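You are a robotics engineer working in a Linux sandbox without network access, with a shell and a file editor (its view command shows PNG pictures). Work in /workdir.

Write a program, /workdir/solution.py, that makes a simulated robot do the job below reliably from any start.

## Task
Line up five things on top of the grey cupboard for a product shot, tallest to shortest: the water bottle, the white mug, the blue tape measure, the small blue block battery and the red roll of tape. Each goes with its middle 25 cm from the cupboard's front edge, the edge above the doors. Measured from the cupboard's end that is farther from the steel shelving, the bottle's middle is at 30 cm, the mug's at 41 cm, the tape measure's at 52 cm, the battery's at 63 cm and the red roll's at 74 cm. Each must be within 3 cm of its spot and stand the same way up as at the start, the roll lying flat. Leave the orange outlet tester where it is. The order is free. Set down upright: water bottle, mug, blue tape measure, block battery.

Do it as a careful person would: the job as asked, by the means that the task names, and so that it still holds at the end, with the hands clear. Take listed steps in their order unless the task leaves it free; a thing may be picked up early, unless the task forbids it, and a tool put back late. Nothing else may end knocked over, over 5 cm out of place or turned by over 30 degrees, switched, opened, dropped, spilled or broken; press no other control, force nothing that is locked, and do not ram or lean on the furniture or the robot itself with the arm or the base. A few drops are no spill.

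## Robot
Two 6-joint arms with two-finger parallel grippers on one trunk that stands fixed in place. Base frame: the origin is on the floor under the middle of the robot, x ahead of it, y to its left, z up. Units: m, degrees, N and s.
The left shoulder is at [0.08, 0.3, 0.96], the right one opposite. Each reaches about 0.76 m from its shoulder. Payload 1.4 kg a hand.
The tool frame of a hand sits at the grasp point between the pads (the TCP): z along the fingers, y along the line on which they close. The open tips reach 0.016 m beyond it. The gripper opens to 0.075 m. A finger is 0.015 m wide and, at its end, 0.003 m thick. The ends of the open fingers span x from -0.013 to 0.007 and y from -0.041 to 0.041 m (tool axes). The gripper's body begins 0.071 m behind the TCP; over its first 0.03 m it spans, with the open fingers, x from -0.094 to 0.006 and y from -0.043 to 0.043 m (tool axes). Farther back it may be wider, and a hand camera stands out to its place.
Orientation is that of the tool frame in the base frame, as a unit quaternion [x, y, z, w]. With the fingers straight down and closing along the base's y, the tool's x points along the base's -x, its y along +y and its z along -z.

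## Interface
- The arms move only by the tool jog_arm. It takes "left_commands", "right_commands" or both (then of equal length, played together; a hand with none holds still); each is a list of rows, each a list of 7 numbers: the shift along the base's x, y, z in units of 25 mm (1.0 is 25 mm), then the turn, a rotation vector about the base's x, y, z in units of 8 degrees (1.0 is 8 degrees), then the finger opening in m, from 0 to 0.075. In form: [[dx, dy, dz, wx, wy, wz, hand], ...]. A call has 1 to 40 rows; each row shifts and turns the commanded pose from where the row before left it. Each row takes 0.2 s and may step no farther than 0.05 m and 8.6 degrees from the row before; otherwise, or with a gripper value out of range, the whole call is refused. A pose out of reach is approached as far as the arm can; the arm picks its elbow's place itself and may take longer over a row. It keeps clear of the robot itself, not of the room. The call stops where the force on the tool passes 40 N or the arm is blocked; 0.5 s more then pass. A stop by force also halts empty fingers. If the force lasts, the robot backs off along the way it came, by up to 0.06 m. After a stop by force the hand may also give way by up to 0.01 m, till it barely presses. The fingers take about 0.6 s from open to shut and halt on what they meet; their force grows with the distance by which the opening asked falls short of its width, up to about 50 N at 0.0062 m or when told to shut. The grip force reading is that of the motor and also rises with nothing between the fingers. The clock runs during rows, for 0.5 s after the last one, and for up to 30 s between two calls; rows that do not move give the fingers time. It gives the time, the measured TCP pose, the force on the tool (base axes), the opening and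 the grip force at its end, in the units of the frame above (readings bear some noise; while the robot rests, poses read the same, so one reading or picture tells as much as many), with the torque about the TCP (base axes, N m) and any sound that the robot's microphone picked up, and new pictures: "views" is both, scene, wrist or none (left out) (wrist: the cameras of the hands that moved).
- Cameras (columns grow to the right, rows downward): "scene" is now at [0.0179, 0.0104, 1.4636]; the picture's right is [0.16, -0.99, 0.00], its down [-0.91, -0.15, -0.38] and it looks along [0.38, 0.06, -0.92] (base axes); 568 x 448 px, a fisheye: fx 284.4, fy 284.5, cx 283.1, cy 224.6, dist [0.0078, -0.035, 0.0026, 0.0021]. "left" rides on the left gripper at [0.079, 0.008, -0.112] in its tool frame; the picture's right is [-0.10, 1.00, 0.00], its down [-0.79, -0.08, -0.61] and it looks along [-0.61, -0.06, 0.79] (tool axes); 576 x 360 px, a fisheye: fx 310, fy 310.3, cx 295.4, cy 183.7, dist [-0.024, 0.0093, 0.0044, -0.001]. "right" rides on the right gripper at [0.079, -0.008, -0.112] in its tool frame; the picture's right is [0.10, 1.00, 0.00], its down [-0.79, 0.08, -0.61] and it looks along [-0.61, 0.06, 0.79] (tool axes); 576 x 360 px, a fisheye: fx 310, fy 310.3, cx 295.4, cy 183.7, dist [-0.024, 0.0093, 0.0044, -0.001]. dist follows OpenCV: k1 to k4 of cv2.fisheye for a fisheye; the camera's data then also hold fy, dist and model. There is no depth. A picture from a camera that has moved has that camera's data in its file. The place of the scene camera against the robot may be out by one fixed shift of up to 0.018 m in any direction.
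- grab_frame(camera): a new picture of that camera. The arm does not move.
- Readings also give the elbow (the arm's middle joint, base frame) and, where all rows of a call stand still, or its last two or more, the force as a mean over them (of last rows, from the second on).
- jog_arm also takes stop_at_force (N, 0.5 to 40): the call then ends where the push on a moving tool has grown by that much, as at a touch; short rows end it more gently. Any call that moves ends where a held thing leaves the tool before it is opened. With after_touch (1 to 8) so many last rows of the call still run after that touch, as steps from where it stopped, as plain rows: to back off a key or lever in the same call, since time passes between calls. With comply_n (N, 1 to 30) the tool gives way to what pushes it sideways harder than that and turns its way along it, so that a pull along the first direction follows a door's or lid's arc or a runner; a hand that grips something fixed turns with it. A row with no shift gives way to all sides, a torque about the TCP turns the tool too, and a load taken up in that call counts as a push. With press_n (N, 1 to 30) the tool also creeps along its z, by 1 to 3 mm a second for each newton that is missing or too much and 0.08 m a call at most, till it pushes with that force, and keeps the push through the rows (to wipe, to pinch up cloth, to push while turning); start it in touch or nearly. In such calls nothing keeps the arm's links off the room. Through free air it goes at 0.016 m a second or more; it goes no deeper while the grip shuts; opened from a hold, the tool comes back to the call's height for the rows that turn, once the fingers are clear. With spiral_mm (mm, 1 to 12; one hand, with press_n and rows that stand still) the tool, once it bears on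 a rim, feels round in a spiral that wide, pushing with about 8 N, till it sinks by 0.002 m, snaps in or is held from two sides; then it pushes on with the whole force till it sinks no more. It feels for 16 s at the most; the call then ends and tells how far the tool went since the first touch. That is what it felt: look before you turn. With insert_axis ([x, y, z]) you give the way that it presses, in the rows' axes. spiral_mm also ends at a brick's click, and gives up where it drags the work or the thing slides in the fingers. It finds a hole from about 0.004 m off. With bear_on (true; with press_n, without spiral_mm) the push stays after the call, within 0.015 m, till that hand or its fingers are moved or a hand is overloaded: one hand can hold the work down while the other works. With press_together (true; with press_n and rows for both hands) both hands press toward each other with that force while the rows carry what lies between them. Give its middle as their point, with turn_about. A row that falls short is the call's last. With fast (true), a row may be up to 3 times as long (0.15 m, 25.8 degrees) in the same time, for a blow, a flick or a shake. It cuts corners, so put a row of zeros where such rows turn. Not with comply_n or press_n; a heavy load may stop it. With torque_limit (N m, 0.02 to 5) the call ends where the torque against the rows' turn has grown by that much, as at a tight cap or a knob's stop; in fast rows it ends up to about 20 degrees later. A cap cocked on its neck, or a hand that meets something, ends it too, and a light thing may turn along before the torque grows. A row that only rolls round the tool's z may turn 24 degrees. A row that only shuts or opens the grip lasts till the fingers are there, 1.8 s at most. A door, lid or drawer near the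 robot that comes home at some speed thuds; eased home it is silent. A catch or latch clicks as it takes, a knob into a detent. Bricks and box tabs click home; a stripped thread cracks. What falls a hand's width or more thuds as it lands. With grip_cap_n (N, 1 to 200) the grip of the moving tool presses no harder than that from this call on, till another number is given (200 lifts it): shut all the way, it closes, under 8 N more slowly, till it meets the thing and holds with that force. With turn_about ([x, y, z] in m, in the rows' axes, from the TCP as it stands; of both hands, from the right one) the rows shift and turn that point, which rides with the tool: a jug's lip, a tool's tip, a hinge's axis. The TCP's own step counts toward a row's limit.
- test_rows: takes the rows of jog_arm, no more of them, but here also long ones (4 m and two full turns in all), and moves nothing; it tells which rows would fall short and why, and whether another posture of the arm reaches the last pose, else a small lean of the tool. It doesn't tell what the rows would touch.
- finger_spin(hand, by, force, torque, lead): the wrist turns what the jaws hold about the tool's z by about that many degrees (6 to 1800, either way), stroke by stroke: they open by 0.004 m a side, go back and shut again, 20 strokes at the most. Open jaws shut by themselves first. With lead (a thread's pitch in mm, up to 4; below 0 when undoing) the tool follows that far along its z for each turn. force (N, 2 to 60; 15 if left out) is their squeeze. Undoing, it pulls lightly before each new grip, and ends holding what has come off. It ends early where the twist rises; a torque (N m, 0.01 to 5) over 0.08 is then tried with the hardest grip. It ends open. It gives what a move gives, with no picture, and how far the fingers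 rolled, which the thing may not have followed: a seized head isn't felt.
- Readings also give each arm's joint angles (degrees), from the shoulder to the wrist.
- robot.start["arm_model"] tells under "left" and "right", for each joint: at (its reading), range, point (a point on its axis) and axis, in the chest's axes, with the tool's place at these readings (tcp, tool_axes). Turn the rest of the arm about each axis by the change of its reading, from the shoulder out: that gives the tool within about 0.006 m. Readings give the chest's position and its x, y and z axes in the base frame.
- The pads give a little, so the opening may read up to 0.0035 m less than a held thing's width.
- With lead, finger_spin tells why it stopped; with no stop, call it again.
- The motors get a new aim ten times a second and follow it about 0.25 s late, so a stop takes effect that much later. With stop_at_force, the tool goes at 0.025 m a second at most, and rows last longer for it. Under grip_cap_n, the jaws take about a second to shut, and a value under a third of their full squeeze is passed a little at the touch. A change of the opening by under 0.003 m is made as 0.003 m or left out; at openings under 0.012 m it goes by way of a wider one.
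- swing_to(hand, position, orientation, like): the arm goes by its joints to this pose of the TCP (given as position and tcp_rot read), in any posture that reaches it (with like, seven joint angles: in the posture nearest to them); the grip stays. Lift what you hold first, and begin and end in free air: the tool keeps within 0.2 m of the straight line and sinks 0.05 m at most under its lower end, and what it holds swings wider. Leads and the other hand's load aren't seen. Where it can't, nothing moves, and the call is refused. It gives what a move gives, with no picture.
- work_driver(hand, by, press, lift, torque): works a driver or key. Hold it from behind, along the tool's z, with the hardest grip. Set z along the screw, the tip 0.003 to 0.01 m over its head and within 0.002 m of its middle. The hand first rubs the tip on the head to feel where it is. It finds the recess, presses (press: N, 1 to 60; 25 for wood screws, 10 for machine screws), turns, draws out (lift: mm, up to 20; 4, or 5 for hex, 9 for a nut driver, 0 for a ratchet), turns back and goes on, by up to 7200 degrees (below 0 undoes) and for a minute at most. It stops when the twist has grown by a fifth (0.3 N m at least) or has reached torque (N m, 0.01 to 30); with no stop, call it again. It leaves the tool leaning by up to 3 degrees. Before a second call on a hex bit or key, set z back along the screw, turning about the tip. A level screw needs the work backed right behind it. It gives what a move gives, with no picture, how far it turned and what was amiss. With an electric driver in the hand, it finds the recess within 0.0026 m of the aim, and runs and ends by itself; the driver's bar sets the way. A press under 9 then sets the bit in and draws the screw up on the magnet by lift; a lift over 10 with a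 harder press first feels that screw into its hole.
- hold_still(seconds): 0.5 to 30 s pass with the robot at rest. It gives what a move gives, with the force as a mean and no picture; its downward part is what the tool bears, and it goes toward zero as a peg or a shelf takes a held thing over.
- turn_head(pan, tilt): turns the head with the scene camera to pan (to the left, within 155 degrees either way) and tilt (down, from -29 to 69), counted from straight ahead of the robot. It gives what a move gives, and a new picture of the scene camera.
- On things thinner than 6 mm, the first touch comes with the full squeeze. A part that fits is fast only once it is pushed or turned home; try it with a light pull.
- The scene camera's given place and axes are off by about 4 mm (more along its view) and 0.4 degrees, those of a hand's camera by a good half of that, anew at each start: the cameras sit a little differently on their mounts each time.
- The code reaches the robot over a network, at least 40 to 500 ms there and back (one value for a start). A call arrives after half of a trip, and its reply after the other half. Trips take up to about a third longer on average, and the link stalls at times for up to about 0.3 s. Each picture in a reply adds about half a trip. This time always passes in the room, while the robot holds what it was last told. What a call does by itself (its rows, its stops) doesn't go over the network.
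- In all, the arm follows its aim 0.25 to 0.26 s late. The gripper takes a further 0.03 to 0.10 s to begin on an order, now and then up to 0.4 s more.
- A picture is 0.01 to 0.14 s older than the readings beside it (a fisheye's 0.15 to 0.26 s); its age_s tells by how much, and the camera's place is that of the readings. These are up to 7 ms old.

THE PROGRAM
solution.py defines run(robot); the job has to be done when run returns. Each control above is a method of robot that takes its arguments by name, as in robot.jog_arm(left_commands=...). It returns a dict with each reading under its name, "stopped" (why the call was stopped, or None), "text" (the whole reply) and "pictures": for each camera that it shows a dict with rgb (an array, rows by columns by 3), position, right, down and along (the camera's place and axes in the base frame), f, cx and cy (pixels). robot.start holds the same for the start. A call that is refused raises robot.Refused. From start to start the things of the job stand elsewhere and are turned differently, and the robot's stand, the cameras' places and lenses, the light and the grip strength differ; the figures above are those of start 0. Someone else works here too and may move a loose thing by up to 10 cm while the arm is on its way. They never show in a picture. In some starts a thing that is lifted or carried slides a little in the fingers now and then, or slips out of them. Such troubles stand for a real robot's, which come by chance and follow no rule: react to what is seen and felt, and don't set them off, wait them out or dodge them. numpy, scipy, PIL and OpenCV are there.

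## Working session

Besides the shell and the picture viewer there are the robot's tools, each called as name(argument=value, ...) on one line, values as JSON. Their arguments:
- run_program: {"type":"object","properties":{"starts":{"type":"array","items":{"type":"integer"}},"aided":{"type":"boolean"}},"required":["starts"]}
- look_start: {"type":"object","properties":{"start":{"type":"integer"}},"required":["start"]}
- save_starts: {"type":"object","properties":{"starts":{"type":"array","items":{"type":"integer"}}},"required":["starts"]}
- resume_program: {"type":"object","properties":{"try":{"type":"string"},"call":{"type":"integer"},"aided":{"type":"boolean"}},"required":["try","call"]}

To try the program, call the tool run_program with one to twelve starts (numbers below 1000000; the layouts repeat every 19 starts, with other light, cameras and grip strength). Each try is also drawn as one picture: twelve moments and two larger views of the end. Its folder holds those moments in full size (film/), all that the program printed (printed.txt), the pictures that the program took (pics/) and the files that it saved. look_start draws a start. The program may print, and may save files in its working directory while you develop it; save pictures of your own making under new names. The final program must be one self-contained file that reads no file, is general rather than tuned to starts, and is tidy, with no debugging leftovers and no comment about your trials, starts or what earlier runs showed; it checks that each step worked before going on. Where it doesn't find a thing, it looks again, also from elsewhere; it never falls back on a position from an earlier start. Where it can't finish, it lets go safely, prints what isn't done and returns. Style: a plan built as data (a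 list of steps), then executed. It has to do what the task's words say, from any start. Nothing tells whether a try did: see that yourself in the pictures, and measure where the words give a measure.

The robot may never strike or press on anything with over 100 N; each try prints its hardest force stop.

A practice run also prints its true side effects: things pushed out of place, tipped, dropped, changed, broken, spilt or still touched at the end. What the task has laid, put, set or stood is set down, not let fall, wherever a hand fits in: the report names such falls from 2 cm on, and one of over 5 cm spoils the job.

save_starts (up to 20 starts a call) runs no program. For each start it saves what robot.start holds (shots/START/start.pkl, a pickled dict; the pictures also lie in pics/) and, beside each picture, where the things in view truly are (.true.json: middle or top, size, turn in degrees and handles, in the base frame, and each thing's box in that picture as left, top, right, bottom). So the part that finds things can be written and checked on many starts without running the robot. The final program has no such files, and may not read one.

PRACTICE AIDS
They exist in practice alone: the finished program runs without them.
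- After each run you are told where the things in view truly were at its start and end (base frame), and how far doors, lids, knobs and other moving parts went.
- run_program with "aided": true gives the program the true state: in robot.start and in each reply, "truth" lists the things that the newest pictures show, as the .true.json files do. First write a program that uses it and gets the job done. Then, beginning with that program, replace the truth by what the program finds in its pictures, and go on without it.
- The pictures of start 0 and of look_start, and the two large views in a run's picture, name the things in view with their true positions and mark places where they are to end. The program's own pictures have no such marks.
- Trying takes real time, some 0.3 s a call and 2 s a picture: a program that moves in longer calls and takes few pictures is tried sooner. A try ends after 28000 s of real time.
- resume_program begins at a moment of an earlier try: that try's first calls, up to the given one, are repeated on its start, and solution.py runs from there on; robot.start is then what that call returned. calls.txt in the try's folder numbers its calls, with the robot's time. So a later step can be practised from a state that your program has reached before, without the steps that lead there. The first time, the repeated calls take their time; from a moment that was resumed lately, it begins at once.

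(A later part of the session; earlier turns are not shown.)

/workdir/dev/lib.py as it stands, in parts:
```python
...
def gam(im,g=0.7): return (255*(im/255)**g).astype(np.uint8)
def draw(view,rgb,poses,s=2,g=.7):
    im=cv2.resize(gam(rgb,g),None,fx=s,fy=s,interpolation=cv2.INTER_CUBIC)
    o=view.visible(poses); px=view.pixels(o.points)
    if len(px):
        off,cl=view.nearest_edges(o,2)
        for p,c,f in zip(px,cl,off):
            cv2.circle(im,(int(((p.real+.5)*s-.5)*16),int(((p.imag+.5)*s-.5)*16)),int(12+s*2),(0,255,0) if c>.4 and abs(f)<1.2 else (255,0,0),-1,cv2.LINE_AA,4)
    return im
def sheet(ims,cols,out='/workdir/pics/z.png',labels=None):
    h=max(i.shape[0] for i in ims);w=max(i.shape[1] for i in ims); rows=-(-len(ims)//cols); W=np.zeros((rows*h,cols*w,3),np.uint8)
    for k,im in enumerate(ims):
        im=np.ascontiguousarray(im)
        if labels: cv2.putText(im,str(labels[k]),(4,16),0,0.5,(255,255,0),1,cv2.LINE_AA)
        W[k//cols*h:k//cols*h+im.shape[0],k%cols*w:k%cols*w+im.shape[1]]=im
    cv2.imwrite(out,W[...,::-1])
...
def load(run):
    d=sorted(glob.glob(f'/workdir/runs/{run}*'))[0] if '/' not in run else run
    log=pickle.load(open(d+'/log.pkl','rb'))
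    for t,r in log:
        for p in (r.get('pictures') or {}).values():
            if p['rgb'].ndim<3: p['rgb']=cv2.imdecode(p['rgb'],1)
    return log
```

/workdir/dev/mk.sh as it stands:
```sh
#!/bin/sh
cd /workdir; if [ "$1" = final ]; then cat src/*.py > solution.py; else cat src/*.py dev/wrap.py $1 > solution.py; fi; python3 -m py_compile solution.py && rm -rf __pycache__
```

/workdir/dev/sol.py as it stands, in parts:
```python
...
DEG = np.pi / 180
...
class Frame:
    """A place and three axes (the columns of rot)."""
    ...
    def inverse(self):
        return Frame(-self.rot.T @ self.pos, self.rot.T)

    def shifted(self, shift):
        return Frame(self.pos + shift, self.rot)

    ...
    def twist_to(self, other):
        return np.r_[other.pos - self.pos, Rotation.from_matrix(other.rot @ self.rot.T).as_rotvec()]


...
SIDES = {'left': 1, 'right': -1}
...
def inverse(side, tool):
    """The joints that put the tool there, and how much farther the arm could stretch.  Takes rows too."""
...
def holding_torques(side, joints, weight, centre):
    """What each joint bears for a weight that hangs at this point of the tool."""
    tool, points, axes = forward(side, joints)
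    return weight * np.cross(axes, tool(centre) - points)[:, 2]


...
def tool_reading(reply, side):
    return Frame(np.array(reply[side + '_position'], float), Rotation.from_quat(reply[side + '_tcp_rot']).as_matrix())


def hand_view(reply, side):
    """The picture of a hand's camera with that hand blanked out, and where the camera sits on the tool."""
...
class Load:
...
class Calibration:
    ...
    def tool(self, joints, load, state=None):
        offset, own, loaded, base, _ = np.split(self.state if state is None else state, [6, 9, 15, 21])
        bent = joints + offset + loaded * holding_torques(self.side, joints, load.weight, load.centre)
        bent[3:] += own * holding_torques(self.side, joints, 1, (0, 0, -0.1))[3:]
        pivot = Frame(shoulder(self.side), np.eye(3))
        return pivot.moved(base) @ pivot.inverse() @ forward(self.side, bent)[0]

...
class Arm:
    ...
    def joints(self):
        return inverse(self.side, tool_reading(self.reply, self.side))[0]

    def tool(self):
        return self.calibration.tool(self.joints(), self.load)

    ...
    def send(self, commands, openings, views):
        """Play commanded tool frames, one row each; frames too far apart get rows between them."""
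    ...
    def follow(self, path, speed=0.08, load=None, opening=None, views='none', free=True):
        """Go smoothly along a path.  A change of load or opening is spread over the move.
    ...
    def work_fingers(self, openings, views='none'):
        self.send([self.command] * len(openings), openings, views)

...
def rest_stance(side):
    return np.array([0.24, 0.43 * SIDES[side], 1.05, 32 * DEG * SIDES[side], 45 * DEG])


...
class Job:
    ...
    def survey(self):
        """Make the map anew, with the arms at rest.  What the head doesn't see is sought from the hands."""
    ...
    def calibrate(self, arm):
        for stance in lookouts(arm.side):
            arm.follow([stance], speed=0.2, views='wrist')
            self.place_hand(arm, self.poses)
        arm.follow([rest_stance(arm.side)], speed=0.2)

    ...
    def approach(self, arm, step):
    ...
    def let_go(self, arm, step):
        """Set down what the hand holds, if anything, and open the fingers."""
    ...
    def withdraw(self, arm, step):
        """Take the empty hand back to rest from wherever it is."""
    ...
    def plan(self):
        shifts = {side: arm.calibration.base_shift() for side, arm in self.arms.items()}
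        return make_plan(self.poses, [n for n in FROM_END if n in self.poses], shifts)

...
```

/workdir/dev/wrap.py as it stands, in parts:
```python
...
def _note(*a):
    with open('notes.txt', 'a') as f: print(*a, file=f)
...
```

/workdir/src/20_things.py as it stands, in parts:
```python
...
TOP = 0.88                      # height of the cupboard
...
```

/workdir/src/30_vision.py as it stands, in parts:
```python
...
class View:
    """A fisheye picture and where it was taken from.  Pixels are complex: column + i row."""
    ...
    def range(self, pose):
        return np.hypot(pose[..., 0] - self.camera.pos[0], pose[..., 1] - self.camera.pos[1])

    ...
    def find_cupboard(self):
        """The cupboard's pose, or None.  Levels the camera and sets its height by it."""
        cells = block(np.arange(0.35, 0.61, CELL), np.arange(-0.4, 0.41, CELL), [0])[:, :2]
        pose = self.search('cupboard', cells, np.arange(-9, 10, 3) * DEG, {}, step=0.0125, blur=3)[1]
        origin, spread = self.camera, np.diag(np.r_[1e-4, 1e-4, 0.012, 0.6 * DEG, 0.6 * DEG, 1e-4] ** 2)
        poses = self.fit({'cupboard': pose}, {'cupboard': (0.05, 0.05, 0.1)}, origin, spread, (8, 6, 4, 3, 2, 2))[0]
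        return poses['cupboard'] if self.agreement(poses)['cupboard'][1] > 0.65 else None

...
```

View /workdir/runs/006_start1/film.png

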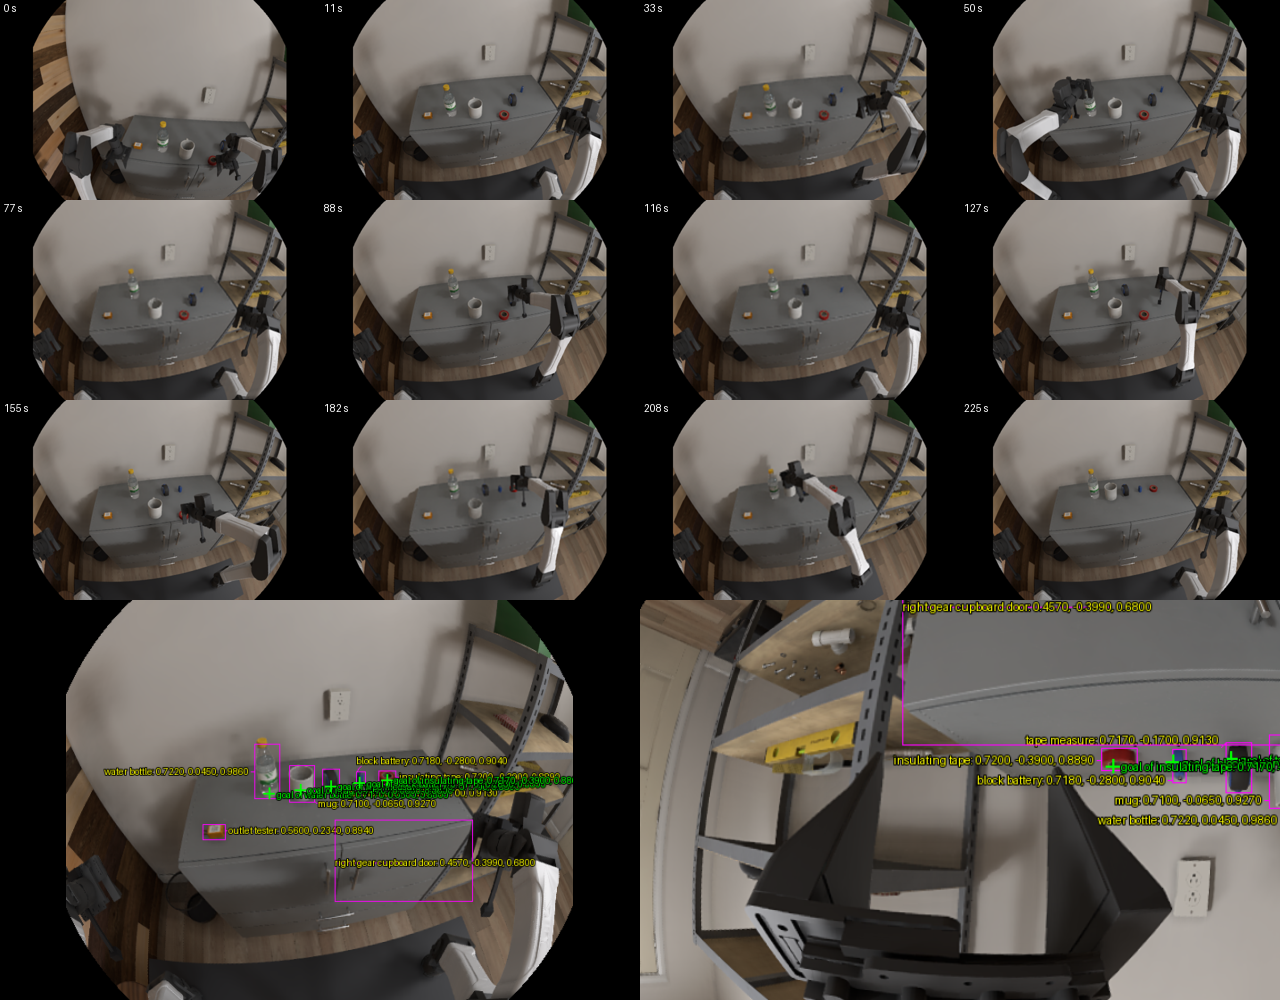

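```bash
cd /workdir/runs/006_start1; tail -14 notes.txt | cut -c1-170 | sed 's/  */ /g'
```

```text
 learn [ 0.3 0.3 0.6 -0. -0. 0. ] chi 0
 hand cup 0.2/0.76 wat 0.8/0.63 out 1.0/0.57 tap 0.7/0.85 bat 1.0/0.83 mug 0.6/0.77 [ 1.4 0.2 -5. ]
 74 approach r t199 aim [524 -43 968 17 29] err [-0.6 0.8 -0.4 -0. -0.1] w36.6 F [-1 0 2] sl136
 75 take r t202 aim [524 -43 968 17 29] err [ 0.4 0.5 0.4 0.2 -0.2] w10.6 F [0 0 2] sl135
 76 take r t204 aim [524 -42 984 17 29] err [ 2.8 0.8 -2. -0. -0.3] w10.2 F [ 1 0 -5] sl127
 77 bring r t208 aim [674 -37 984 30 29] err [ 1.1 0.8 3.1 -0. -0.3] w10.2 F [-2 0 -3] sl3
 78 let_go r t210 aim [674 -37 968 30 29] err [-1.1 0.2 10.5 0.3 -1.1] w10.2 F [-16 -5 -7] sl11
 79 let_go r t212 aim [674 -37 965 30 29] err [-1.2 -1.4 7. -0.1 -0.5] w10.1 F [-1 0 1] sl12
 80 let_go r t213 aim [673 -39 972 30 29] err [-0.6 -0.1 0.3 0.2 -0.2] w10.1 F [6 3 2] sl13
 81 let_go r t216 aim [673 -39 972 30 29] err [-0.5 -0.8 -0.5 -0.1 -0.1] w36.2 F [3 2 1] sl13
 82 withdraw r t218 aim [ 646 -55 1028 30 29] err [-0.2 0.6 -7.3 0.3 0.3] w36.2 F [3 2 0] sl18
 83 withdraw r t224 aim [ 240 -430 1050 -32 45] err [-3.7 2.4 -7.6 -0. 1.5] w75.0 F [ 0 2 -1] sl220
MAP 84 cup 460,-155,0 wat 713,40,-48 red 717,-398,-14 out 555,221,-2 tap 710,-175,13 bat 712,-288,175 mug 686,-71,-157
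PLAN 
```

run_program(starts=[0,2,3,4,5,6], aided=true)

```text
start 0: the program ran to its end; ended at 252 s after 86 calls; force stops 0; side effects: none; picture: runs/007_start0/film.png
truly, at the start (base frame, m): water bottle middle [0.499, -0.047, 0.986], turned -160.0 degrees; gear cupboard top top [0.683, -0.2, 0.88], turned -90.0 degrees; mug middle [0.569, -0.141, 0.927], turned 0.0 degrees; tape measure middle [0.586, -0.414, 0.913], turned 0.0 degrees; block battery middle [0.505, -0.449, 0.904], turned 43.0 degrees; insulating tape middle [0.518, -0.252, 0.889], turned -7.0 degrees; outlet tester middle [0.56, 0.184, 0.894], turned 0.0 degrees; right gear cupboard door middle [0.457, -0.449, 0.68], turned to 0.0 degrees (shut 0.0, open 108.0); left gear cupboard door middle [0.457, 0.049, 0.68], turned to 0.0 degrees (shut 0.0, open 108.0); lid middle [0.499, -0.047, 1.09], turned -160.0 degrees
truly, at the end (base frame, m): water bottle middle [0.722, 0.009, 0.986], turned -175.0 degrees; gear cupboard top top [0.683, -0.2, 0.88], turned -90.0 degrees; mug middle [0.731, -0.104, 0.927], turned 9.0 degrees; tape measure middle [0.721, -0.223, 0.913], turned 29.0 degrees; block battery middle [0.721, -0.331, 0.904], turned 89.0 degrees; insulating tape middle [0.724, -0.439, 0.889], turned -14.0 degrees; right gear cupboard door middle [0.457, -0.449, 0.68], turned to 0.0 degrees (shut 0.0, open 108.0); outlet tester middle [0.56, 0.184, 0.894], turned 0.0 degrees
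truly, parts that move: right gear cupboard door turns from 0 (shut) to 108 (open) degrees: 0 at the start, 0 to 0 on the way, 0 at the end; left gear cupboard door turns from 0 (shut) to 108 (open) degrees: 0 at the start, 0 to 0 on the way, 0 at the end
the red roll is not where it was
All five things stand at their spots.

start 2: the program ran to its end; ended at 239 s after 81 calls; force stops 0; side effects: none; picture: runs/007_start2/film.png
truly, at the start (base frame, m): water bottle middle [0.586, 0.054, 0.986], turned 158.0 degrees; gear cupboard top top [0.683, -0.15, 0.88], turned -90.0 degrees; mug middle [0.616, -0.15, 0.927], turned 0.0 degrees; tape measure middle [0.656, -0.336, 0.913], turned 0.0 degrees; insulating tape middle [0.495, -0.215, 0.889], turned 91.0 degrees; outlet tester middle [0.56, 0.234, 0.894], turned 0.0 degrees; right gear cupboard door middle [0.457, -0.399, 0.68], turned to 0.0 degrees (shut 0.0, open 108.0); left gear cupboard door middle [0.457, 0.099, 0.68], turned to 0.0 degrees (shut 0.0, open 108.0); lid middle [0.586, 0.054, 1.09], turned 158.0 degrees
truly, at the end (base frame, m): water bottle middle [0.722, 0.043, 0.986], turned 160.0 degrees; gear cupboard top top [0.683, -0.15, 0.88], turned -90.0 degrees; mug middle [0.723, -0.063, 0.927], turned 8.0 degrees; tape measure middle [0.725, -0.171, 0.913], turned 30.0 degrees; block battery middle [0.723, -0.283, 0.904], turned 100.0 degrees; insulating tape middle [0.718, -0.393, 0.889], turned 80.0 degrees; outlet tester middle [0.56, 0.234, 0.894], turned 0.0 degrees; right gear cupboard door middle [0.457, -0.399, 0.68], turned to 0.0 degrees (shut 0.0, open 108.0)
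truly, parts that move: right gear cupboard door turns from 0 (shut) to 108 (open) degrees: 0 at the start, 0 to 0 on the way, 0 at the end; left gear cupboard door turns from 0 (shut) to 108 (open) degrees: 0 at the start, 0 to 0 on the way, 0 at the end
All five things stand at their spots.

start 3: the program ran to its end; ended at 903 s after 266 calls; force stops 0; side effects: water tipped; water was dropped, not set down; picture: runs/007_start3/film.png
truly, at the start (base frame, m): water bottle middle [0.528, -0.067, 0.986], turned -42.0 degrees; gear cupboard top top [0.683, -0.2, 0.88], turned -90.0 degrees; mug middle [0.659, -0.108, 0.927], turned 0.0 degrees; tape measure middle [0.609, -0.415, 0.913], turned 0.0 degrees; block battery middle [0.691, -0.462, 0.904], turned 50.0 degrees; insulating tape middle [0.523, -0.201, 0.889], turned -49.0 degrees; outlet tester middle [0.56, 0.184, 0.894], turned 0.0 degrees; right gear cupboard door middle [0.457, -0.449, 0.68], turned to 0.0 degrees (shut 0.0, open 108.0); left gear cupboard door middle [0.457, 0.049, 0.68], turned to 0.0 degrees (shut 0.0, open 108.0); lid middle [0.528, -0.067, 1.09], turned -42.0 degrees
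truly, at the end (base frame, m): water bottle middle [0.315, 0.375, 0.032], turned 127.0 degrees; gear cupboard top top [0.683, -0.2, 0.88], turned -90.0 degrees; mug middle [0.659, -0.108, 0.927], turned 0.0 degrees; tape measure middle [0.609, -0.415, 0.913], turned 0.0 degrees; block battery middle [0.691, -0.462, 0.904], turned 50.0 degrees; insulating tape middle [0.523, -0.201, 0.889], turned -49.0 degrees; right gear cupboard door middle [0.457, -0.449, 0.68], turned to 0.0 degrees (shut 0.0, open 108.0); outlet tester middle [0.56, 0.184, 0.894], turned 0.0 degrees
truly, parts that move: right gear cupboard door turns from 0 (shut) to 108 (open) degrees: 0 at the start, 0 to 0 on the way, 0 at the end; left gear cupboard door turns from 0 (shut) to 108 (open) degrees: 0 at the start, 0 to 0 on the way, 0 at the end
the water bottle is not where it was
the water bottle is not where it was
the left arm stopped: stopped in row 11 (left hand): the arm was blocked; the commanded pose is now the measured one
the water bottle is not where it was
the left arm stopped: stopped in row 11 (left hand): the arm was blocked; the commanded pose is now the measured one
the water bottle is not where it was
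the left arm stopped: stopped in row 11 (left hand): the arm was blocked; the commanded pose is now the measured one
the left arm stopped: stopped in row 4 (left hand): the arm was blocked; the commanded pose is now the measured one
the left arm stopped: stopped in row 11 (left hand): the arm was blocked; the commanded pose is now the measured one
the left arm stopped: stopped in row 5 (left hand): the arm was blocked; the commanded pose is now the measured one
the left arm stopped: stopped in row 5 (left hand): the arm was blocked; the commanded pose is now the measured one
the left arm stopped: stopped in row 5 (left hand): the arm was blocked; the commanded pose is now the measured one
the water bottle is not where it was
the water bottle is not where it was
the water bottle has been moved
the water bottle has been moved
the water bottle is not where it was
the water bottle is not where it was
the water bottle is not where it was
the water bottle has been moved
the water bottle is not where it was
the water bottle is not where it was
the water bottle is not where it was
the water bottle is not where it was
Not done: water bottle, mug, tape measure, battery, red roll

start 4: the program ran to its end; ended at 230 s after 81 calls; force stops 0; side effects: none; picture: runs/007_start4/film.png
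truly, at the start (base frame, m): water bottle middle [0.662, 0.091, 0.986], turned -107.0 degrees; gear cupboard top top [0.683, -0.2, 0.88], turned -90.0 degrees; mug middle [0.692, -0.156, 0.927], turned 0.0 degrees; tape measure middle [0.629, -0.384, 0.913], turned 0.0 degrees; block battery middle [0.553, -0.428, 0.904], turned 82.0 degrees; insulating tape middle [0.583, -0.19, 0.889], turned 8.0 degrees; outlet tester middle [0.56, 0.184, 0.894], turned 0.0 degrees; right gear cupboard door middle [0.457, -0.449, 0.68], turned to 0.0 degrees (shut 0.0, open 108.0); left gear cupboard door middle [0.457, 0.049, 0.68], turned to 0.0 degrees (shut 0.0, open 108.0); lid middle [0.662, 0.091, 1.09], turned -107.0 degrees
truly, at the end (base frame, m): water bottle middle [0.724, -0.001, 0.986], turned -105.0 degrees; gear cupboard top top [0.683, -0.2, 0.88], turned -90.0 degrees; mug middle [0.736, -0.114, 0.927], turned 5.0 degrees; tape measure middle [0.723, -0.222, 0.913], turned 18.0 degrees; block battery middle [0.72, -0.331, 0.904], turned 60.0 degrees; insulating tape middle [0.718, -0.443, 0.889], turned -8.0 degrees; right gear cupboard door middle [0.457, -0.449, 0.68], turned to 0.0 degrees (shut 0.0, open 108.0); outlet tester middle [0.56, 0.184, 0.894], turned 0.0 degrees
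truly, parts that move: right gear cupboard door turns from 0 (shut) to 108 (open) degrees: 0 at the start, 0 to 0 on the way, 0 at the end; left gear cupboard door turns from 0 (shut) to 108 (open) degrees: 0 at the start, 0 to 0 on the way, 0 at the end
All five things stand at their spots.

start 5: the program ran to its end; ended at 348 s after 129 calls; force stops 0; side effects: none; picture: runs/007_start5/film.png
truly, at the start (base frame, m): water bottle middle [0.658, 0.081, 0.986], turned 76.0 degrees; gear cupboard top top [0.683, -0.2, 0.88], turned -90.0 degrees; mug middle [0.665, -0.189, 0.927], turned 0.0 degrees; tape measure middle [0.665, -0.348, 0.913], turned 0.0 degrees; block battery middle [0.496, -0.425, 0.904], turned 167.0 degrees; insulating tape middle [0.534, -0.261, 0.889], turned -84.0 degrees; outlet tester middle [0.56, 0.184, 0.894], turned 0.0 degrees; right gear cupboard door middle [0.457, -0.449, 0.68], turned to 0.0 degrees (shut 0.0, open 108.0); left gear cupboard door middle [0.457, 0.049, 0.68], turned to 0.0 degrees (shut 0.0, open 108.0); lid middle [0.658, 0.081, 1.09], turned 76.0 degrees
truly, at the end (base frame, m): water bottle middle [0.725, 0.007, 0.986], turned 75.0 degrees; gear cupboard top top [0.683, -0.2, 0.88], turned -90.0 degrees; mug middle [0.73, -0.122, 0.927], turned -16.0 degrees; tape measure middle [0.718, -0.22, 0.913], turned 40.0 degrees; block battery middle [0.723, -0.329, 0.904], turned -170.0 degrees; insulating tape middle [0.723, -0.442, 0.889], turned -91.0 degrees; right gear cupboard door middle [0.457, -0.449, 0.68], turned to 0.0 degrees (shut 0.0, open 108.0); outlet tester middle [0.56, 0.184, 0.894], turned 0.0 degrees
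truly, parts that move: right gear cupboard door turns from 0 (shut) to 108 (open) degrees: 0 at the start, 0 to 0 on the way, 0 at the end; left gear cupboard door turns from 0 (shut) to 108 (open) degrees: 0 at the start, 0 to 0 on the way, 0 at the end
the left arm stopped: stopped in row 11 (left hand): the arm was blocked; the commanded pose is now the measured one
the left arm stopped: stopped in row 5 (left hand): the arm was blocked; the commanded pose is now the measured one
the right arm stopped: stopped in row 7 (right hand): the held thing left the tool; the commanded pose is now the measured one
All five things stand at their spots.

start 6: the program ran to its end; ended at 366 s after 122 calls; force stops 0; side effects: none; picture: runs/007_start6/film.png
truly, at the start (base frame, m): water bottle middle [0.657, -0.018, 0.986], turned 16.0 degrees; gear cupboard top top [0.683, -0.15, 0.88], turned -90.0 degrees; mug middle [0.677, -0.165, 0.927], turned 0.0 degrees; tape measure middle [0.509, -0.385, 0.913], turned 0.0 degrees; block battery middle [0.614, -0.414, 0.904], turned 60.0 degrees; insulating tape middle [0.554, -0.209, 0.889], turned -88.0 degrees; outlet tester middle [0.56, 0.234, 0.894], turned 0.0 degrees; right gear cupboard door middle [0.457, -0.399, 0.68], turned to 0.0 degrees (shut 0.0, open 108.0); left gear cupboard door middle [0.457, 0.099, 0.68], turned to 0.0 degrees (shut 0.0, open 108.0); lid middle [0.657, -0.018, 1.09], turned 16.0 degrees
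truly, at the end (base frame, m): water bottle middle [0.725, 0.046, 0.986], turned 21.0 degrees; gear cupboard top top [0.683, -0.15, 0.88], turned -90.0 degrees; mug middle [0.729, -0.049, 0.927], turned 33.0 degrees; tape measure middle [0.716, -0.17, 0.913], turned 38.0 degrees; block battery middle [0.723, -0.281, 0.904], turned 101.0 degrees; insulating tape middle [0.724, -0.391, 0.889], turned -99.0 degrees; outlet tester middle [0.56, 0.234, 0.894], turned 0.0 degrees; right gear cupboard door middle [0.457, -0.399, 0.68], turned to 0.0 degrees (shut 0.0, open 108.0)
truly, parts that move: right gear cupboard door turns from 0 (shut) to 108 (open) degrees: 0 at the start, 0 to 0 on the way, 0 at the end; left gear cupboard door turns from 0 (shut) to 108 (open) degrees: 0 at the start, 0 to 0 on the way, 0 at the end
the tape measure is not where it was
the battery has been moved
the battery has been moved
the battery has been moved
All five things stand at their spots.
```

```bash
cd /workdir/runs/007_start3; grep -v learn notes.txt | sed -n '/PLAN/,$p' | cut -c1-150 | sed 's/  */ /g' | head -32; cd ../007_start5; grep -B3 -A3 STOP notes.txt | cut -c1-150 | sed 's/  */ /g'
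cd /workdir/dev; cat > show.py <<'E'
from lib import *
log=load(sys.argv[1]); ims=[];lab=[]; P=None
want=sys.argv[3:]
for i,(t,r) in enumerate(log):
    P=r.get('map',P)
    for w in want:
        if int(w[:-1])==i:
            if w[-1] in 'sS':
                v=View(r['pictures']['scene']); im=cv2.resize(gam(r['pictures']['scene']['rgb'])[130:340,110:446],(576,360),interpolation=cv2.INTER_CUBIC)
            else:
                h=r['dev']['side']; v,_=hand_view(r,h)
                if 'fit' in r: v.camera=Frame(*r['fit']['camera']); im=draw(v,r['pictures'][h]['rgb'],r['fit']['poses'],1)[::-1,::-1]
                else: im=gam(r['pictures'][h]['rgb'])[::-1,::-1]
            ims.append(im);lab.append(f'{i} {t}')
sheet(ims,int(sys.argv[2]),labels=lab)
E
```

```text
PLAN wat l 0.4 y-35>-30 p5 D | mug r 1.6 y6>10 p29 | tap r 1.3 y7>20 p33 | bat r 3.3 y11>0 p35 | red r 1.8 y6>-10 p39
 14 approach l t46 aim [ 440 -4 1088 -35 5] err [-3.1 -0.4 -6.6 -0.1 0.6] w72.2 F [-4 2 -1] sl223
 hand cup 0.1/0.86 wat 0.7/0.51 [ 1.8 -1.6 2.5]
 15 approach l t48 aim [ 487 -37 1083 -35 5] err [-0.3 -0.7 2. -0.1 -0.4] w72.2 F [-4 2 -1] sl175
 hand REJECTED cup 0.1/0.66 wat 0.7/0.32 [0. 0. 0.]
TROUBLE 15 approach the water bottle is not where it was
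 16 withdraw l t52 aim [ 405 20 1090 -35 5] err [ 1.3 -2.2 1.1 0.3 0.2] w72.2 F [ 3 -2 1] sl244
 17 withdraw l t56 aim [ 240 430 1050 32 45] err [ 0.5 -0.4 -3.6 0. 0.1] w74.9 F [ 2 -2 -1] sl219
MAP 18 cup 463,-197,0 wat 523,-63,13 red 520,-198,-4 out 554,180,-2 tap 605,-411,6 bat 683,-454,122 mug 631,-102,-37
PLAN wat l 0.4 y-37>-30 p5 D | mug r 1.5 y3>10 p29 | tap r 1.3 y6>20 p33 | bat r 3.4 y-38>0 p35 | red r 1.8 y6>-10 p39
 19 approach l t64 aim [ 442 -1 1088 -37 5] err [1.2 2.4 0.3 0.3 0.2] w72.2 F [-3 2 -1] sl217
 hand cup 0.0/0.84 wat 0.7/0.56 [ 0.5 -1.7 -0.9]
 20 approach l t67 aim [ 486 -36 1083 -37 5] err [ 0.5 0.2 1.8 -0.3 -0.3] w72.2 F [-2 4 -2] sl175
 hand REJECTED cup 0.1/0.73 wat 0.7/0.29 [0. 0. 0.]
TROUBLE 20 approach the water bottle is not where it was
 21 withdraw l t71 aim [ 407 25 1090 -37 5] err [ 0.3 -0.8 -1.6 0.1 0.2] w72.2 F [ 2 -2 1] sl248
 22 withdraw l t75 aim [ 240 430 1050 32 45] err [ 1. -1.1 2.1 -0. 0. ] w74.9 F [ 0 -1 -3] sl213
MAP 23 cup 463,-197,0 wat 523,-63,4 red 520,-198,-4 out 554,180,-3 tap 605,-411,7 bat 682,-453,123 mug 631,-102,-41
PLAN wat l 0.4 y-36>-30 p5 D | mug r 1.5 y9>30 p29 | tap r 1.4 y7>20 p33 | bat r 3.1 y-47>0 p35 | red r 1.8 y6>-10 p39
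 24 approach l t82 aim [ 440 -3 1088 -36 5] err [ 0.9 2.5 -1.3 -0.1 0.3] w72.2 F [-3 3 -1] sl217
 hand cup 0.1/0.86 wat 0.7/0.54 [ 1.3 -0.8 -1.8]
 25 approach l t85 aim [ 486 -36 1083 -36 5] err [ 2.1 2.4 0.9 -0. -0.2] w72.2 F [-4 3 -3] sl175
 hand cup 0.1/0.82 wat 0.7/0.47 [-1.5 1.5 3. ]
 26 approach l t88 aim [ 521 -61 1083 -36 5] err [ 0.1 1.4 1.4 0.2 -0.4] w72.2 F [-5 2 0] sl140
 hand REJECTED cup 0.0/0.61 wat 0.7/0.36 [0. 0. 0.]
 27 take l t91 aim [ 521 -61 1083 -36 5] err [ 0.4 1.1 -0.4 0.1 0. ] w30.4 F [-3 2 0] sl139
STOP 28 stopped in row 11 (left hand): the arm was blocked; the commanded pose is now the measured one
TROUBLE 28 take the left arm stopped: stopped in row 11 (left hand): the arm was blocked; the commanded pose is now the measured one
 29 let_go l t96 aim [ 520 -57 1083 -36 8] err [ 4.4 -2.4 20.6 0.1 -4. ] w30.0 F [-4 2 -6] sl131
 30 let_go l t99 aim [ 520 -57 1080 -36 8] err [ 1.2 -2.3 3.2 -0.1 -1.2] w30.4 F [ 1 -1 2] sl135
 31 let_go l t100 aim [ 521 -59 1083 -36 6] err [ 0. -0.1 0.4 0. -0.1] w30.0 F [-3 2 -1] sl135
 32 let_go l t103 aim [ 521 -59 1083 -36 6] err [ 2.3 -1.6 9.5 0.3 -2.2] w71.4 F [-3 2 -1] sl135
 17 approach l t55 aim [ 660 91 1083 -16 5] err [-0.4 -1.1 -4.7 0.2 0.5] w72.0 F [ 3 -2 1] sl102
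 18 approach l t56 aim [ 660 91 1083 -16 5] err [-0.1 -0.8 -4.2 0.1 0.4] w72.0 F [ 0 -1 -2] sl102
 19 take l t59 aim [ 660 91 1083 -16 5] err [ 0.2 -0.5 -3.9 -0.2 0.4] w30.2 F [ 0 1 -1] sl102
STOP 20 stopped in row 11 (left hand): the arm was blocked; the commanded pose is now the measured one
TROUBLE 20 take the left arm stopped: stopped in row 11 (left hand): the arm was blocked; the commanded pose is now the measured one
STOP 21 stopped in row 5 (left hand): the arm was blocked; the commanded pose is now the measured one
TROUBLE 21 let_go the left arm stopped: stopped in row 5 (left hand): the arm was blocked; the commanded pose is now the measured one
 22 let_go l t66 aim [ 660 93 1083 -16 9] err [ 7.9 -2.7 35.8 0.1 -6.2] w30.2 F [-5 2 -7] sl83
 23 let_go l t69 aim [ 660 93 1080 -16 9] err [ 1.4 -0. 0.3 -0.2 -0.6] w30.2 F [ 1 -1 0] sl91
--
 46 take r t136 aim [ 656 -218 968 5 29] err [ 1.1 1.2 -1.5 0.4 -0.1] w9.1 F [-3 0 0] sl101
 47 take r t139 aim [ 657 -217 984 5 29] err [-0.1 1. -4.2 0.1 0.8] w9.0 F [-2 -1 -5] sl92
 48 take r t140 aim [ 657 -217 984 5 29] err [ 1.5 0.3 -3. 0.3 0.1] w9.0 F [ 4 1 -2] sl93
STOP 49 stopped in row 7 (right hand): the held thing left the tool; the commanded pose is now the measured one
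TROUBLE 49 bring the right arm stopped: stopped in row 7 (right hand): the held thing left the tool; the commanded pose is now the measured one
 50 let_go r t144 aim [ 710 -166 1025 8 23] err [-0.7 0.4 -1. -0.2 0.3] w0.0 F [4 0 1] sl45
 51 let_go r t146 aim [ 710 -166 1025 8 23] err [-0.2 -1.3 -1.6 -0.4 0.3] w36.0 F [1 0 1] sl46
```

```bash
cd /workdir/runs/007_start3; grep -v learn notes.txt | sed -n '/^  33 /,$p' | grep -v PLAN| cut -c1-130 | sed 's/  */ /g' | grep -E "take|let_go|STOP|MAP|bring" | head -34; cd /workdir/dev; python3 - <<'E'
from lib import *
log=load('007_start3')
last=None
for i,(t,r) in enumerate(log):
    for x in r.get('truth',[]):
        if x['name']=='water bottle' and (x['centre'],x['tilt'])!=last: last=(x['centre'],x['tilt']); print(i,t,last)
E
python3 show.py 007_start3 3 14w 15w 26w
```

```text
MAP 35 cup 463,-197,0 wat 519,-59,9 red 520,-198,-4 out 554,180,-2 tap 605,-411,7 bat 682,-453,120 mug 632,-101,-35
MAP 40 cup 463,-197,0 wat 519,-58,12 red 520,-198,-5 out 554,179,-3 tap 605,-411,6 bat 682,-453,122 mug 632,-102,-37
 46 take l t151 aim [ 516 -56 1083 -38 5] err [ 1.1 -0.2 1.8 0.1 -0.2] w30.0 F [ 0 -1 0] sl145
STOP 47 stopped in row 11 (left hand): the arm was blocked; the commanded pose is now the measured one
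TROUBLE 47 take the left arm stopped: stopped in row 11 (left hand): the arm was blocked; the commanded pose is now the measured o
 48 let_go l t156 aim [ 517 -56 1083 -38 8] err [ 0.3 -1.9 9.5 -0.1 -1.5] w30.0 F [ 0 0 -4] sl136
 49 let_go l t159 aim [ 517 -56 1080 -38 8] err [ 0.3 -1.9 4.5 -0.1 -0.9] w30.0 F [0 1 1] sl139
 50 let_go l t160 aim [ 517 -58 1085 -38 7] err [-0.7 -0.8 0.7 0. -0.1] w30.0 F [0 1 0] sl138
 51 let_go l t162 aim [ 517 -58 1085 -38 7] err [-1. -1.9 1.3 -0.1 -0.2] w71.4 F [0 0 0] sl138
MAP 54 cup 463,-197,0 wat 512,-54,22 red 520,-198,-4 out 554,179,-1 tap 605,-411,7 bat 683,-453,122 mug 631,-102,-37
MAP 60 cup 463,-197,0 wat 511,-54,1 red 520,-198,-6 out 554,180,-2 tap 605,-411,6 bat 682,-453,123 mug 631,-102,-33
 65 take l t211 aim [ 510 -52 1083 -39 5] err [ 0.8 -0.2 0.3 0.3 -0.4] w30.0 F [-3 2 1] sl154
STOP 66 stopped in row 11 (left hand): the arm was blocked; the commanded pose is now the measured one
TROUBLE 66 take the left arm stopped: stopped in row 11 (left hand): the arm was blocked; the commanded pose is now the measured o
STOP 67 stopped in row 4 (left hand): the arm was blocked; the commanded pose is now the measured one
TROUBLE 67 let_go the left arm stopped: stopped in row 4 (left hand): the arm was blocked; the commanded pose is now the measured 
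 68 let_go l t218 aim [ 513 -51 1083 -38 8] err [ 0.2 0.1 3.3 0.3 -0.3] w30.0 F [ 1 0 -2] sl141
 69 let_go l t221 aim [ 513 -51 1080 -38 8] err [ 0.2 0.3 3. 0.2 -0. ] w30.0 F [1 0 4] sl142
 70 let_go l t222 aim [ 513 -51 1083 -38 8] err [-0.9 -1.1 1.1 -0.2 0.1] w30.0 F [ 3 -2 2] sl142
 71 let_go l t224 aim [ 513 -51 1083 -38 8] err [-2.7 0.9 -6.6 -0. 2. ] w71.4 F [-1 0 0] sl142
MAP 74 cup 463,-197,0 wat 506,-48,15 red 520,-198,-6 out 554,180,-1 tap 605,-411,7 bat 682,-453,121 mug 633,-102,-39
 79 take l t251 aim [ 503 -45 1083 -35 5] err [-1.4 0.3 -2.7 -0.2 0.4] w30.0 F [ 3 -3 0] sl162
STOP 80 stopped in row 11 (left hand): the arm was blocked; the commanded pose is now the measured one
TROUBLE 80 take the left arm stopped: stopped in row 11 (left hand): the arm was blocked; the commanded pose is now the measured o
STOP 81 stopped in row 5 (left hand): the arm was blocked; the commanded pose is now the measured one
TROUBLE 81 let_go the left arm stopped: stopped in row 5 (left hand): the arm was blocked; the commanded pose is now the measured 
STOP 82 stopped in row 5 (left hand): the arm was blocked; the commanded pose is now the measured one
TROUBLE 82 let_go the left arm stopped: stopped in row 5 (left hand): the arm was blocked; the commanded pose is now the measured 
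STOP 83 stopped in row 5 (left hand): the arm was blocked; the commanded pose is now the measured one
TROUBLE 83 let_go the left arm stopped: stopped in row 5 (left hand): the arm was blocked; the commanded pose is now the measured 
MAP 96 cup 463,-197,0 red 521,-198,-5 out 554,180,-3 tap 605,-411,7 bat 683,-453,124 mug 632,-103,-30 wat 555,-145,1
 98 let_go l t308 aim [ 476 -80 1083 -39 5] err [ 3.1 0.8 -5.6 0.6 -0.2] w72.2 F [-1 0 -1] sl159
 99 let_go l t311 aim [ 476 -80 1080 -39 5] err [ 2.6 -0.6 -20.3 0.6 1.8] w72.2 F [0 0 2] sl162
MAP 112 cup 463,-197,0 red 520,-198,-7 out 554,180,-2 tap 605,-411,7 bat 680,-452,121 mug 631,-101,14 wat 509,-138,-13
0 start ([0.528, -0.067, 0.986], 0)
27 take ([0.528, -0.067, 0.987], 0)
28 take ([0.522, -0.061, 0.988], 3)
29 let_go ([0.531, -0.068, 1.005], 1)
30 let_go ([0.526, -0.064, 0.987], 2)
32 let_go ([0.524, -0.063, 0.986], 0)
46 take ([0.524, -0.063, 0.987], 0)
47 take ([0.519, -0.059, 0.988], 3)
48 let_go ([0.522, -0.061, 0.992], 2)
49 let_go ([0.521, -0.061, 0.987], 2)
51 let_go ([0.518, -0.058, 0.986], 0)
65 take ([0.518, -0.058, 0.987], 0)
66 take ([0.514, -0.056, 0.988], 3)
67 let_go ([0.516, -0.056, 0.988], 3)
68 let_go ([0.516, -0.055, 0.988], 3)
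71 let_go ([0.511, -0.052, 0.986], 0)
79 take ([0.511, -0.052, 0.987], 0)
80 take ([0.505, -0.048, 0.988], 3)
81 let_go ([0.505, -0.05, 0.988], 4)
83 let_go ([0.505, -0.05, 0.988], 5)
84 withdraw ([0.433, -0.002, 1.02], 1)
85 withdraw ([0.315, 0.375, 0.032], 90)
```

View /workdir/pics/z.png

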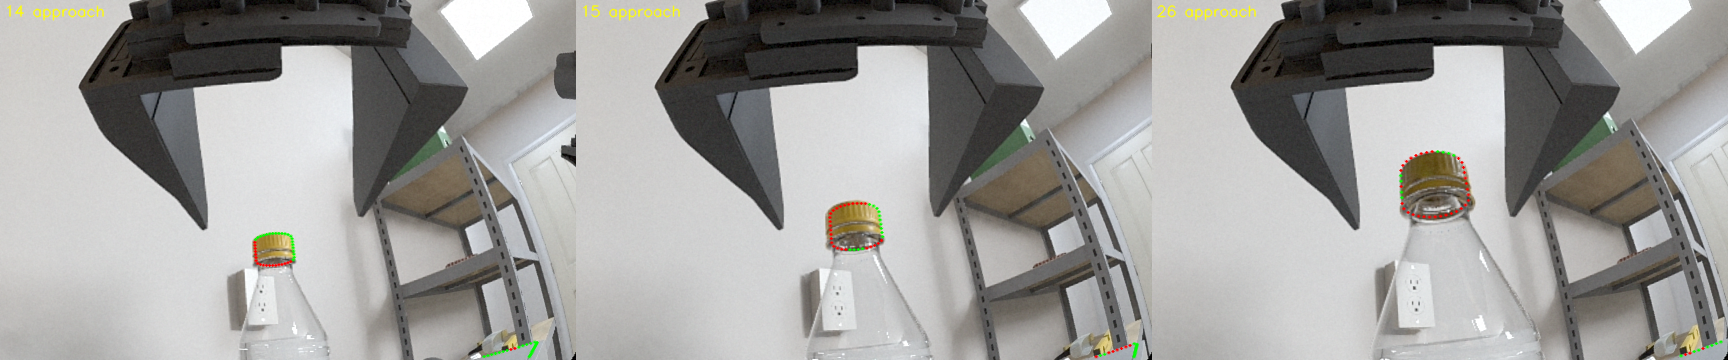

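```bash
cd /workdir/dev; cat > lagfit.py <<'E'
from lib import *
np.set_printoptions(precision=2)
runs=sorted(glob.glob('/workdir/runs/00[67]*'))
for d in runs:
    log=pickle.load(open(d+'/log.pkl','rb')); rows={h:[] for h in SIDES}
    for i,(t,r) in enumerate(log):
        if 'dev' not in r or 'let_go' in t: continue
        D=r['dev']; h=D['side']; q=inverse(h,tool_reading(r,h))[0]; qc=inverse(h,Frame(*D['command']))[0]
        if t=='take' and D['load'][0]==0: continue
        rows[h].append((t,D['load'][0],D['heading'],(qc-q)/DEG,holding_torques(h,q,*D['load']),r[h+'_ft_force']))
    for h in SIDES:
        fr=[x for x in rows[h] if x[1]==0]; H=np.array([x[2] for x in fr]); L=np.array([x[3] for x in fr]); co=[];sd=[]
        for j in range(6):
            ok=abs(H[:,j])>.99; A=np.c_[np.ones(ok.sum()),H[ok,j]]; c=np.linalg.lstsq(A,L[ok,j],rcond=None)[0]; co.append(c); sd.append((L[ok,j]-A@c).std())
        co=np.array(co); print(d[-6:],h[0],'bias',co[:,0],'band',co[:,1],'sd',np.array(sd))
        for w in (4.9,3.0,2.2):
            x=[x for x in rows[h] if x[1]==w and x[0]=='bring']
            if x: x=x[-1]; print('      w',w,'deg/Nm',((x[3]-co[:,0]-co[:,1]*x[2])/x[4])[1:4]*[80*DEG,80*DEG,10*DEG],'head',x[2][1:4])
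E
python3 lagfit.py
```

```text
start1 l bias [ 0.1   0.01 -0.05 -0.04  0.18  0.  ] band [0.2  0.44 0.51 0.49 0.24 0.39] sd [0.21 0.22 0.11 0.16 0.2  0.07]
      w 4.9 deg/Nm [0.76 0.59 0.89] head [ 1. -1.  1.]
start1 r bias [-0.06  0.01 -0.22  0.05  0.01 -0.07] band [0.09 0.49 0.39 0.37 0.3  0.23] sd [0.13 0.31 0.33 0.33 0.18 0.14]
      w 3.0 deg/Nm [ 1.83 -1.72  1.48] head [ 1. -1.  1.]
      w 2.2 deg/Nm [0.51 2.71 1.11] head [ 1. -1.  1.]
start0 l bias [ 0.08  0.05 -0.08 -0.17  0.03 -0.04] band [0.24 0.25 0.34 0.34 0.23 0.27] sd [0.15 0.18 0.1  0.24 0.18 0.18]
start0 r bias [ 0.01 -0.01  0.04 -0.32 -0.08  0.06] band [0.17 0.57 0.5  0.5  0.25 0.32] sd [0.27 0.34 0.27 0.21 0.25 0.21]
      w 4.9 deg/Nm [0.69 0.72 0.81] head [ 1.  1. -1.]
      w 3.0 deg/Nm [0.47 2.14 0.66] head [ 1. -1.  1.]
      w 2.2 deg/Nm [0.79 1.4  1.09] head [ 1. -1.  1.]
start2 l bias [ 0.12 -0.08 -0.   -0.13 -0.    0.03] band [0.25 0.38 0.49 0.4  0.43 0.27] sd [0.19 0.29 0.23 0.23 0.17 0.15]
      w 4.9 deg/Nm [0.75 0.64 0.87] head [ 1.  1. -1.]
start2 r bias [-0.03  0.08 -0.19 -0.08 -0.08 -0.03] band [0.17 0.52 0.35 0.39 0.31 0.38] sd [0.13 0.33 0.43 0.31 0.15 0.15]
      w 3.0 deg/Nm [0.37 2.2  0.82] head [ 1. -1.  1.]
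      w 2.2 deg/Nm [0.62 1.73 1.08] head [ 1. -1.  1.]
start3 l bias [ 0.08  1.38  0.72  1.26 -0.3   0.28] band [ 0.32  0.65  0.18  0.3  -0.14  0.36] sd [0.59 1.19 0.82 1.49 0.97 0.71]
start3 r bias [ 0.06 -0.04  0.29 -0.22  0.33  0.42] band [0.22 0.24 0.5  0.36 0.28 0.27] sd [0.31 0.29 0.38 0.41 0.29 0.28]
start4 l bias [ 0.02 -0.07  0.02 -0.05  0.15  0.08] band [0.07 0.34 0.45 0.4  0.16 0.19] sd [0.18 0.3  0.29 0.29 0.24 0.16]
      w 4.9 deg/Nm [0.58 0.76 0.85] head [1. 1. 1.]
start4 r bias [-0.08 -0.07  0.17 -0.35 -0.01  0.02] band [0.28 0.6  0.58 0.49 0.36 0.33] sd [0.25 0.38 0.4  0.36 0.22 0.17]
      w 3.0 deg/Nm [0.99 0.28 1.03] head [ 1. -1.  1.]
      w 2.2 deg/Nm [0.79 1.58 1.07] head [ 1. -1.  1.]
start5 l bias [0.01 0.3  0.43 1.19 0.06 0.05] band [0.22 0.67 0.33 0.05 0.29 0.29] sd [0.17 0.52 0.97 1.7  0.24 0.44]
      w 4.9 deg/Nm [ 1.17 -0.23  0.46] head [ 1. -1.  1.]
start5 r bias [-0.   -0.02 -0.28  0.06  0.    0.01] band [0.15 0.56 0.49 0.45 0.21 0.23] sd [0.21 0.37 0.43 0.35 0.24 0.22]
      w 3.0 deg/Nm [0.68 1.   1.04] head [ 1. -1.  1.]
      w 2.2 deg/Nm [ 2.12 -3.34  2.12] head [ 1. -1.  1.]
start6 l bias [ 0.04  0.03 -0.06  0.01  0.11  0.14] band [0.2  0.42 0.47 0.44 0.32 0.16] sd [0.17 0.34 0.29 0.39 0.23 0.23]
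      w 4.9 deg/Nm [0.76 0.54 0.88] head [ 1.    1.   -0.52]
start6 r bias [ 0.08  0.01 -0.   -0.13  0.08  0.11] band [0.11 0.61 0.48 0.43 0.35 0.29] sd [0.23 0.3  0.27 0.35 0.25 0.22]
      w 3.0 deg/Nm [0.43 2.69 0.71] head [ 1. -1.  1.]
      w 2.2 deg/Nm [1.05 0.5  1.3 ] head [ 1. -1.  1.]/workdir/dev/lagfit.py:18: RuntimeWarning: divide by zero encountered in divide
  if x: x=x[-1]; print('      w',w,'deg/Nm',((x[3]-co[:,0]-co[:,1]*x[2])/x[4])[1:4]*[80*DEG,80*DEG,10*DEG],'head',x[2][1:4])
```

```bash
cd /workdir/dev; cat > x1.py <<'E'
def _work(self):
    for arm in self.arms.values():
        arm.follow([arm.aim + [-0.04, 0, 0.09, 0, -10 * DEG], rest_stance(arm.side)], speed=0.15)
    self.find_cupboard(); self.survey()
    for arm in self.arms.values(): self.calibrate(arm)
    step=self.plan()[0]; arm=self.arms[step.side]; self.approach(arm,step)
    def lag(tag):
        t=tool_reading(arm.reply,arm.side); _note('X',tag,(t.twist_to(arm.command)*([1e3]*3+[1/DEG]*3)).round(1),'z %.1f'%(arm.tool().pos[2]*1e3),((inverse(arm.side,arm.command)[0]-arm.joints())/DEG).round(2),arm.reply['clock'])
    def attempt(tag,f):
        try: f()
        except Trouble as t: _note('X',t)
        lag(tag)
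    arm.work_fingers([.05,.04,.03,0,0,0])
    for k in range(1,5): attempt('ramp',lambda:arm.follow([arm.aim],load=Load(4.3*k/4),free=False))
    attempt('lift',lambda:arm.follow([arm.aim+[0,0,.016,0,0]]))
    attempt('still',lambda:arm.work_fingers([0]*10))
    attempt('carry',lambda:arm.follow(step.carry[2:-1],speed=.06))
    attempt('up',lambda:arm.follow([arm.aim+[0,0,.008,0,0]]))
    attempt('still',lambda:arm.work_fingers([0]*15))
    attempt('down',lambda:arm.follow([step.carry[-1]],free=False))
    for k in range(3,-1,-1): attempt('ramp',lambda:arm.follow([arm.aim],load=Load(4.3*k/4),free=False))
    self.let_go(arm,step); self.withdraw(arm,step)
    arm=self.arms['left']
    arm.follow([[.4,.1,1.05,0,.4],[.68,.07+.02,1.03,-10*DEG,20*DEG]][:1],speed=.2)
    arm.follow([[.64,.085,1.0,-15*DEG,20*DEG]],speed=.1)
    c=arm.command
    for k in [1,2,3,4,5,6,7,8,7,6,5,4,3,2,1,0,-1,-2]:
        arm.send([c.shifted([0,0,.004*k])]*2,[.075]*2,'none'); lag('loop %d'%k)
    arm.follow([[.62,.085,1.0,-15*DEG,15*DEG]],speed=.1)
    for z in np.arange(.96,.919,-.005):
        arm.follow([[.62,.085,z,-15*DEG,15*DEG]],speed=.02,free=False); _note('X cam z %.1f'%(1e3*(arm.tool()([.079,0,-.112])[2]-TOP)),z)
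    arm.follow([[.6,.085,1.03,-15*DEG,20*DEG],[.4,.2,1.03,-15*DEG,20*DEG],rest_stance('left')],speed=.2)
Job.work=_work
E
./mk.sh dev/x1.py
```

```text
(no output)
```

run_program(starts=[3])

```text
start 3: the program ran to its end; ended at 50 s after 15 calls; force stops 0; side effects: none; picture: runs/008_start3/film.png
truly, at the start (base frame, m): water bottle middle [0.528, -0.067, 0.986], turned -42.0 degrees; gear cupboard top top [0.683, -0.2, 0.88], turned -90.0 degrees; mug middle [0.659, -0.108, 0.927], turned 0.0 degrees; tape measure middle [0.609, -0.415, 0.913], turned 0.0 degrees; block battery middle [0.691, -0.462, 0.904], turned 50.0 degrees; insulating tape middle [0.523, -0.201, 0.889], turned -49.0 degrees; outlet tester middle [0.56, 0.184, 0.894], turned 0.0 degrees; right gear cupboard door middle [0.457, -0.449, 0.68], turned to 0.0 degrees (shut 0.0, open 108.0); left gear cupboard door middle [0.457, 0.049, 0.68], turned to 0.0 degrees (shut 0.0, open 108.0); lid middle [0.528, -0.067, 1.09], turned -42.0 degrees
truly, at the end (base frame, m): water bottle middle [0.528, -0.067, 0.986], turned -42.0 degrees; gear cupboard top top [0.683, -0.2, 0.88], turned -90.0 degrees; mug middle [0.659, -0.108, 0.927], turned 0.0 degrees; tape measure middle [0.609, -0.415, 0.913], turned 0.0 degrees; block battery middle [0.691, -0.462, 0.904], turned 50.0 degrees; insulating tape middle [0.523, -0.201, 0.889], turned -49.0 degrees; lid middle [0.528, -0.067, 1.09], turned -42.0 degrees; left gear cupboard door middle [0.457, 0.049, 0.68], turned to 0.0 degrees (shut 0.0, open 108.0); right gear cupboard door middle [0.457, -0.449, 0.68], turned to 0.0 degrees (shut 0.0, open 108.0)
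truly, parts that move: right gear cupboard door turns from 0 (shut) to 108 (open) degrees: 0 at the start, 0 to 0 on the way, 0 at the end; left gear cupboard door turns from 0 (shut) to 108 (open) degrees: 0 at the start, 0 to 0 on the way, 0 at the end
the water bottle is not where it was
Not done: water bottle, mug, tape measure, battery, red roll
```

```bash
cd /workdir/runs/008_start3; grep '^X' notes.txt | sed 's/  */ /g'
```

```text
(no output)
```

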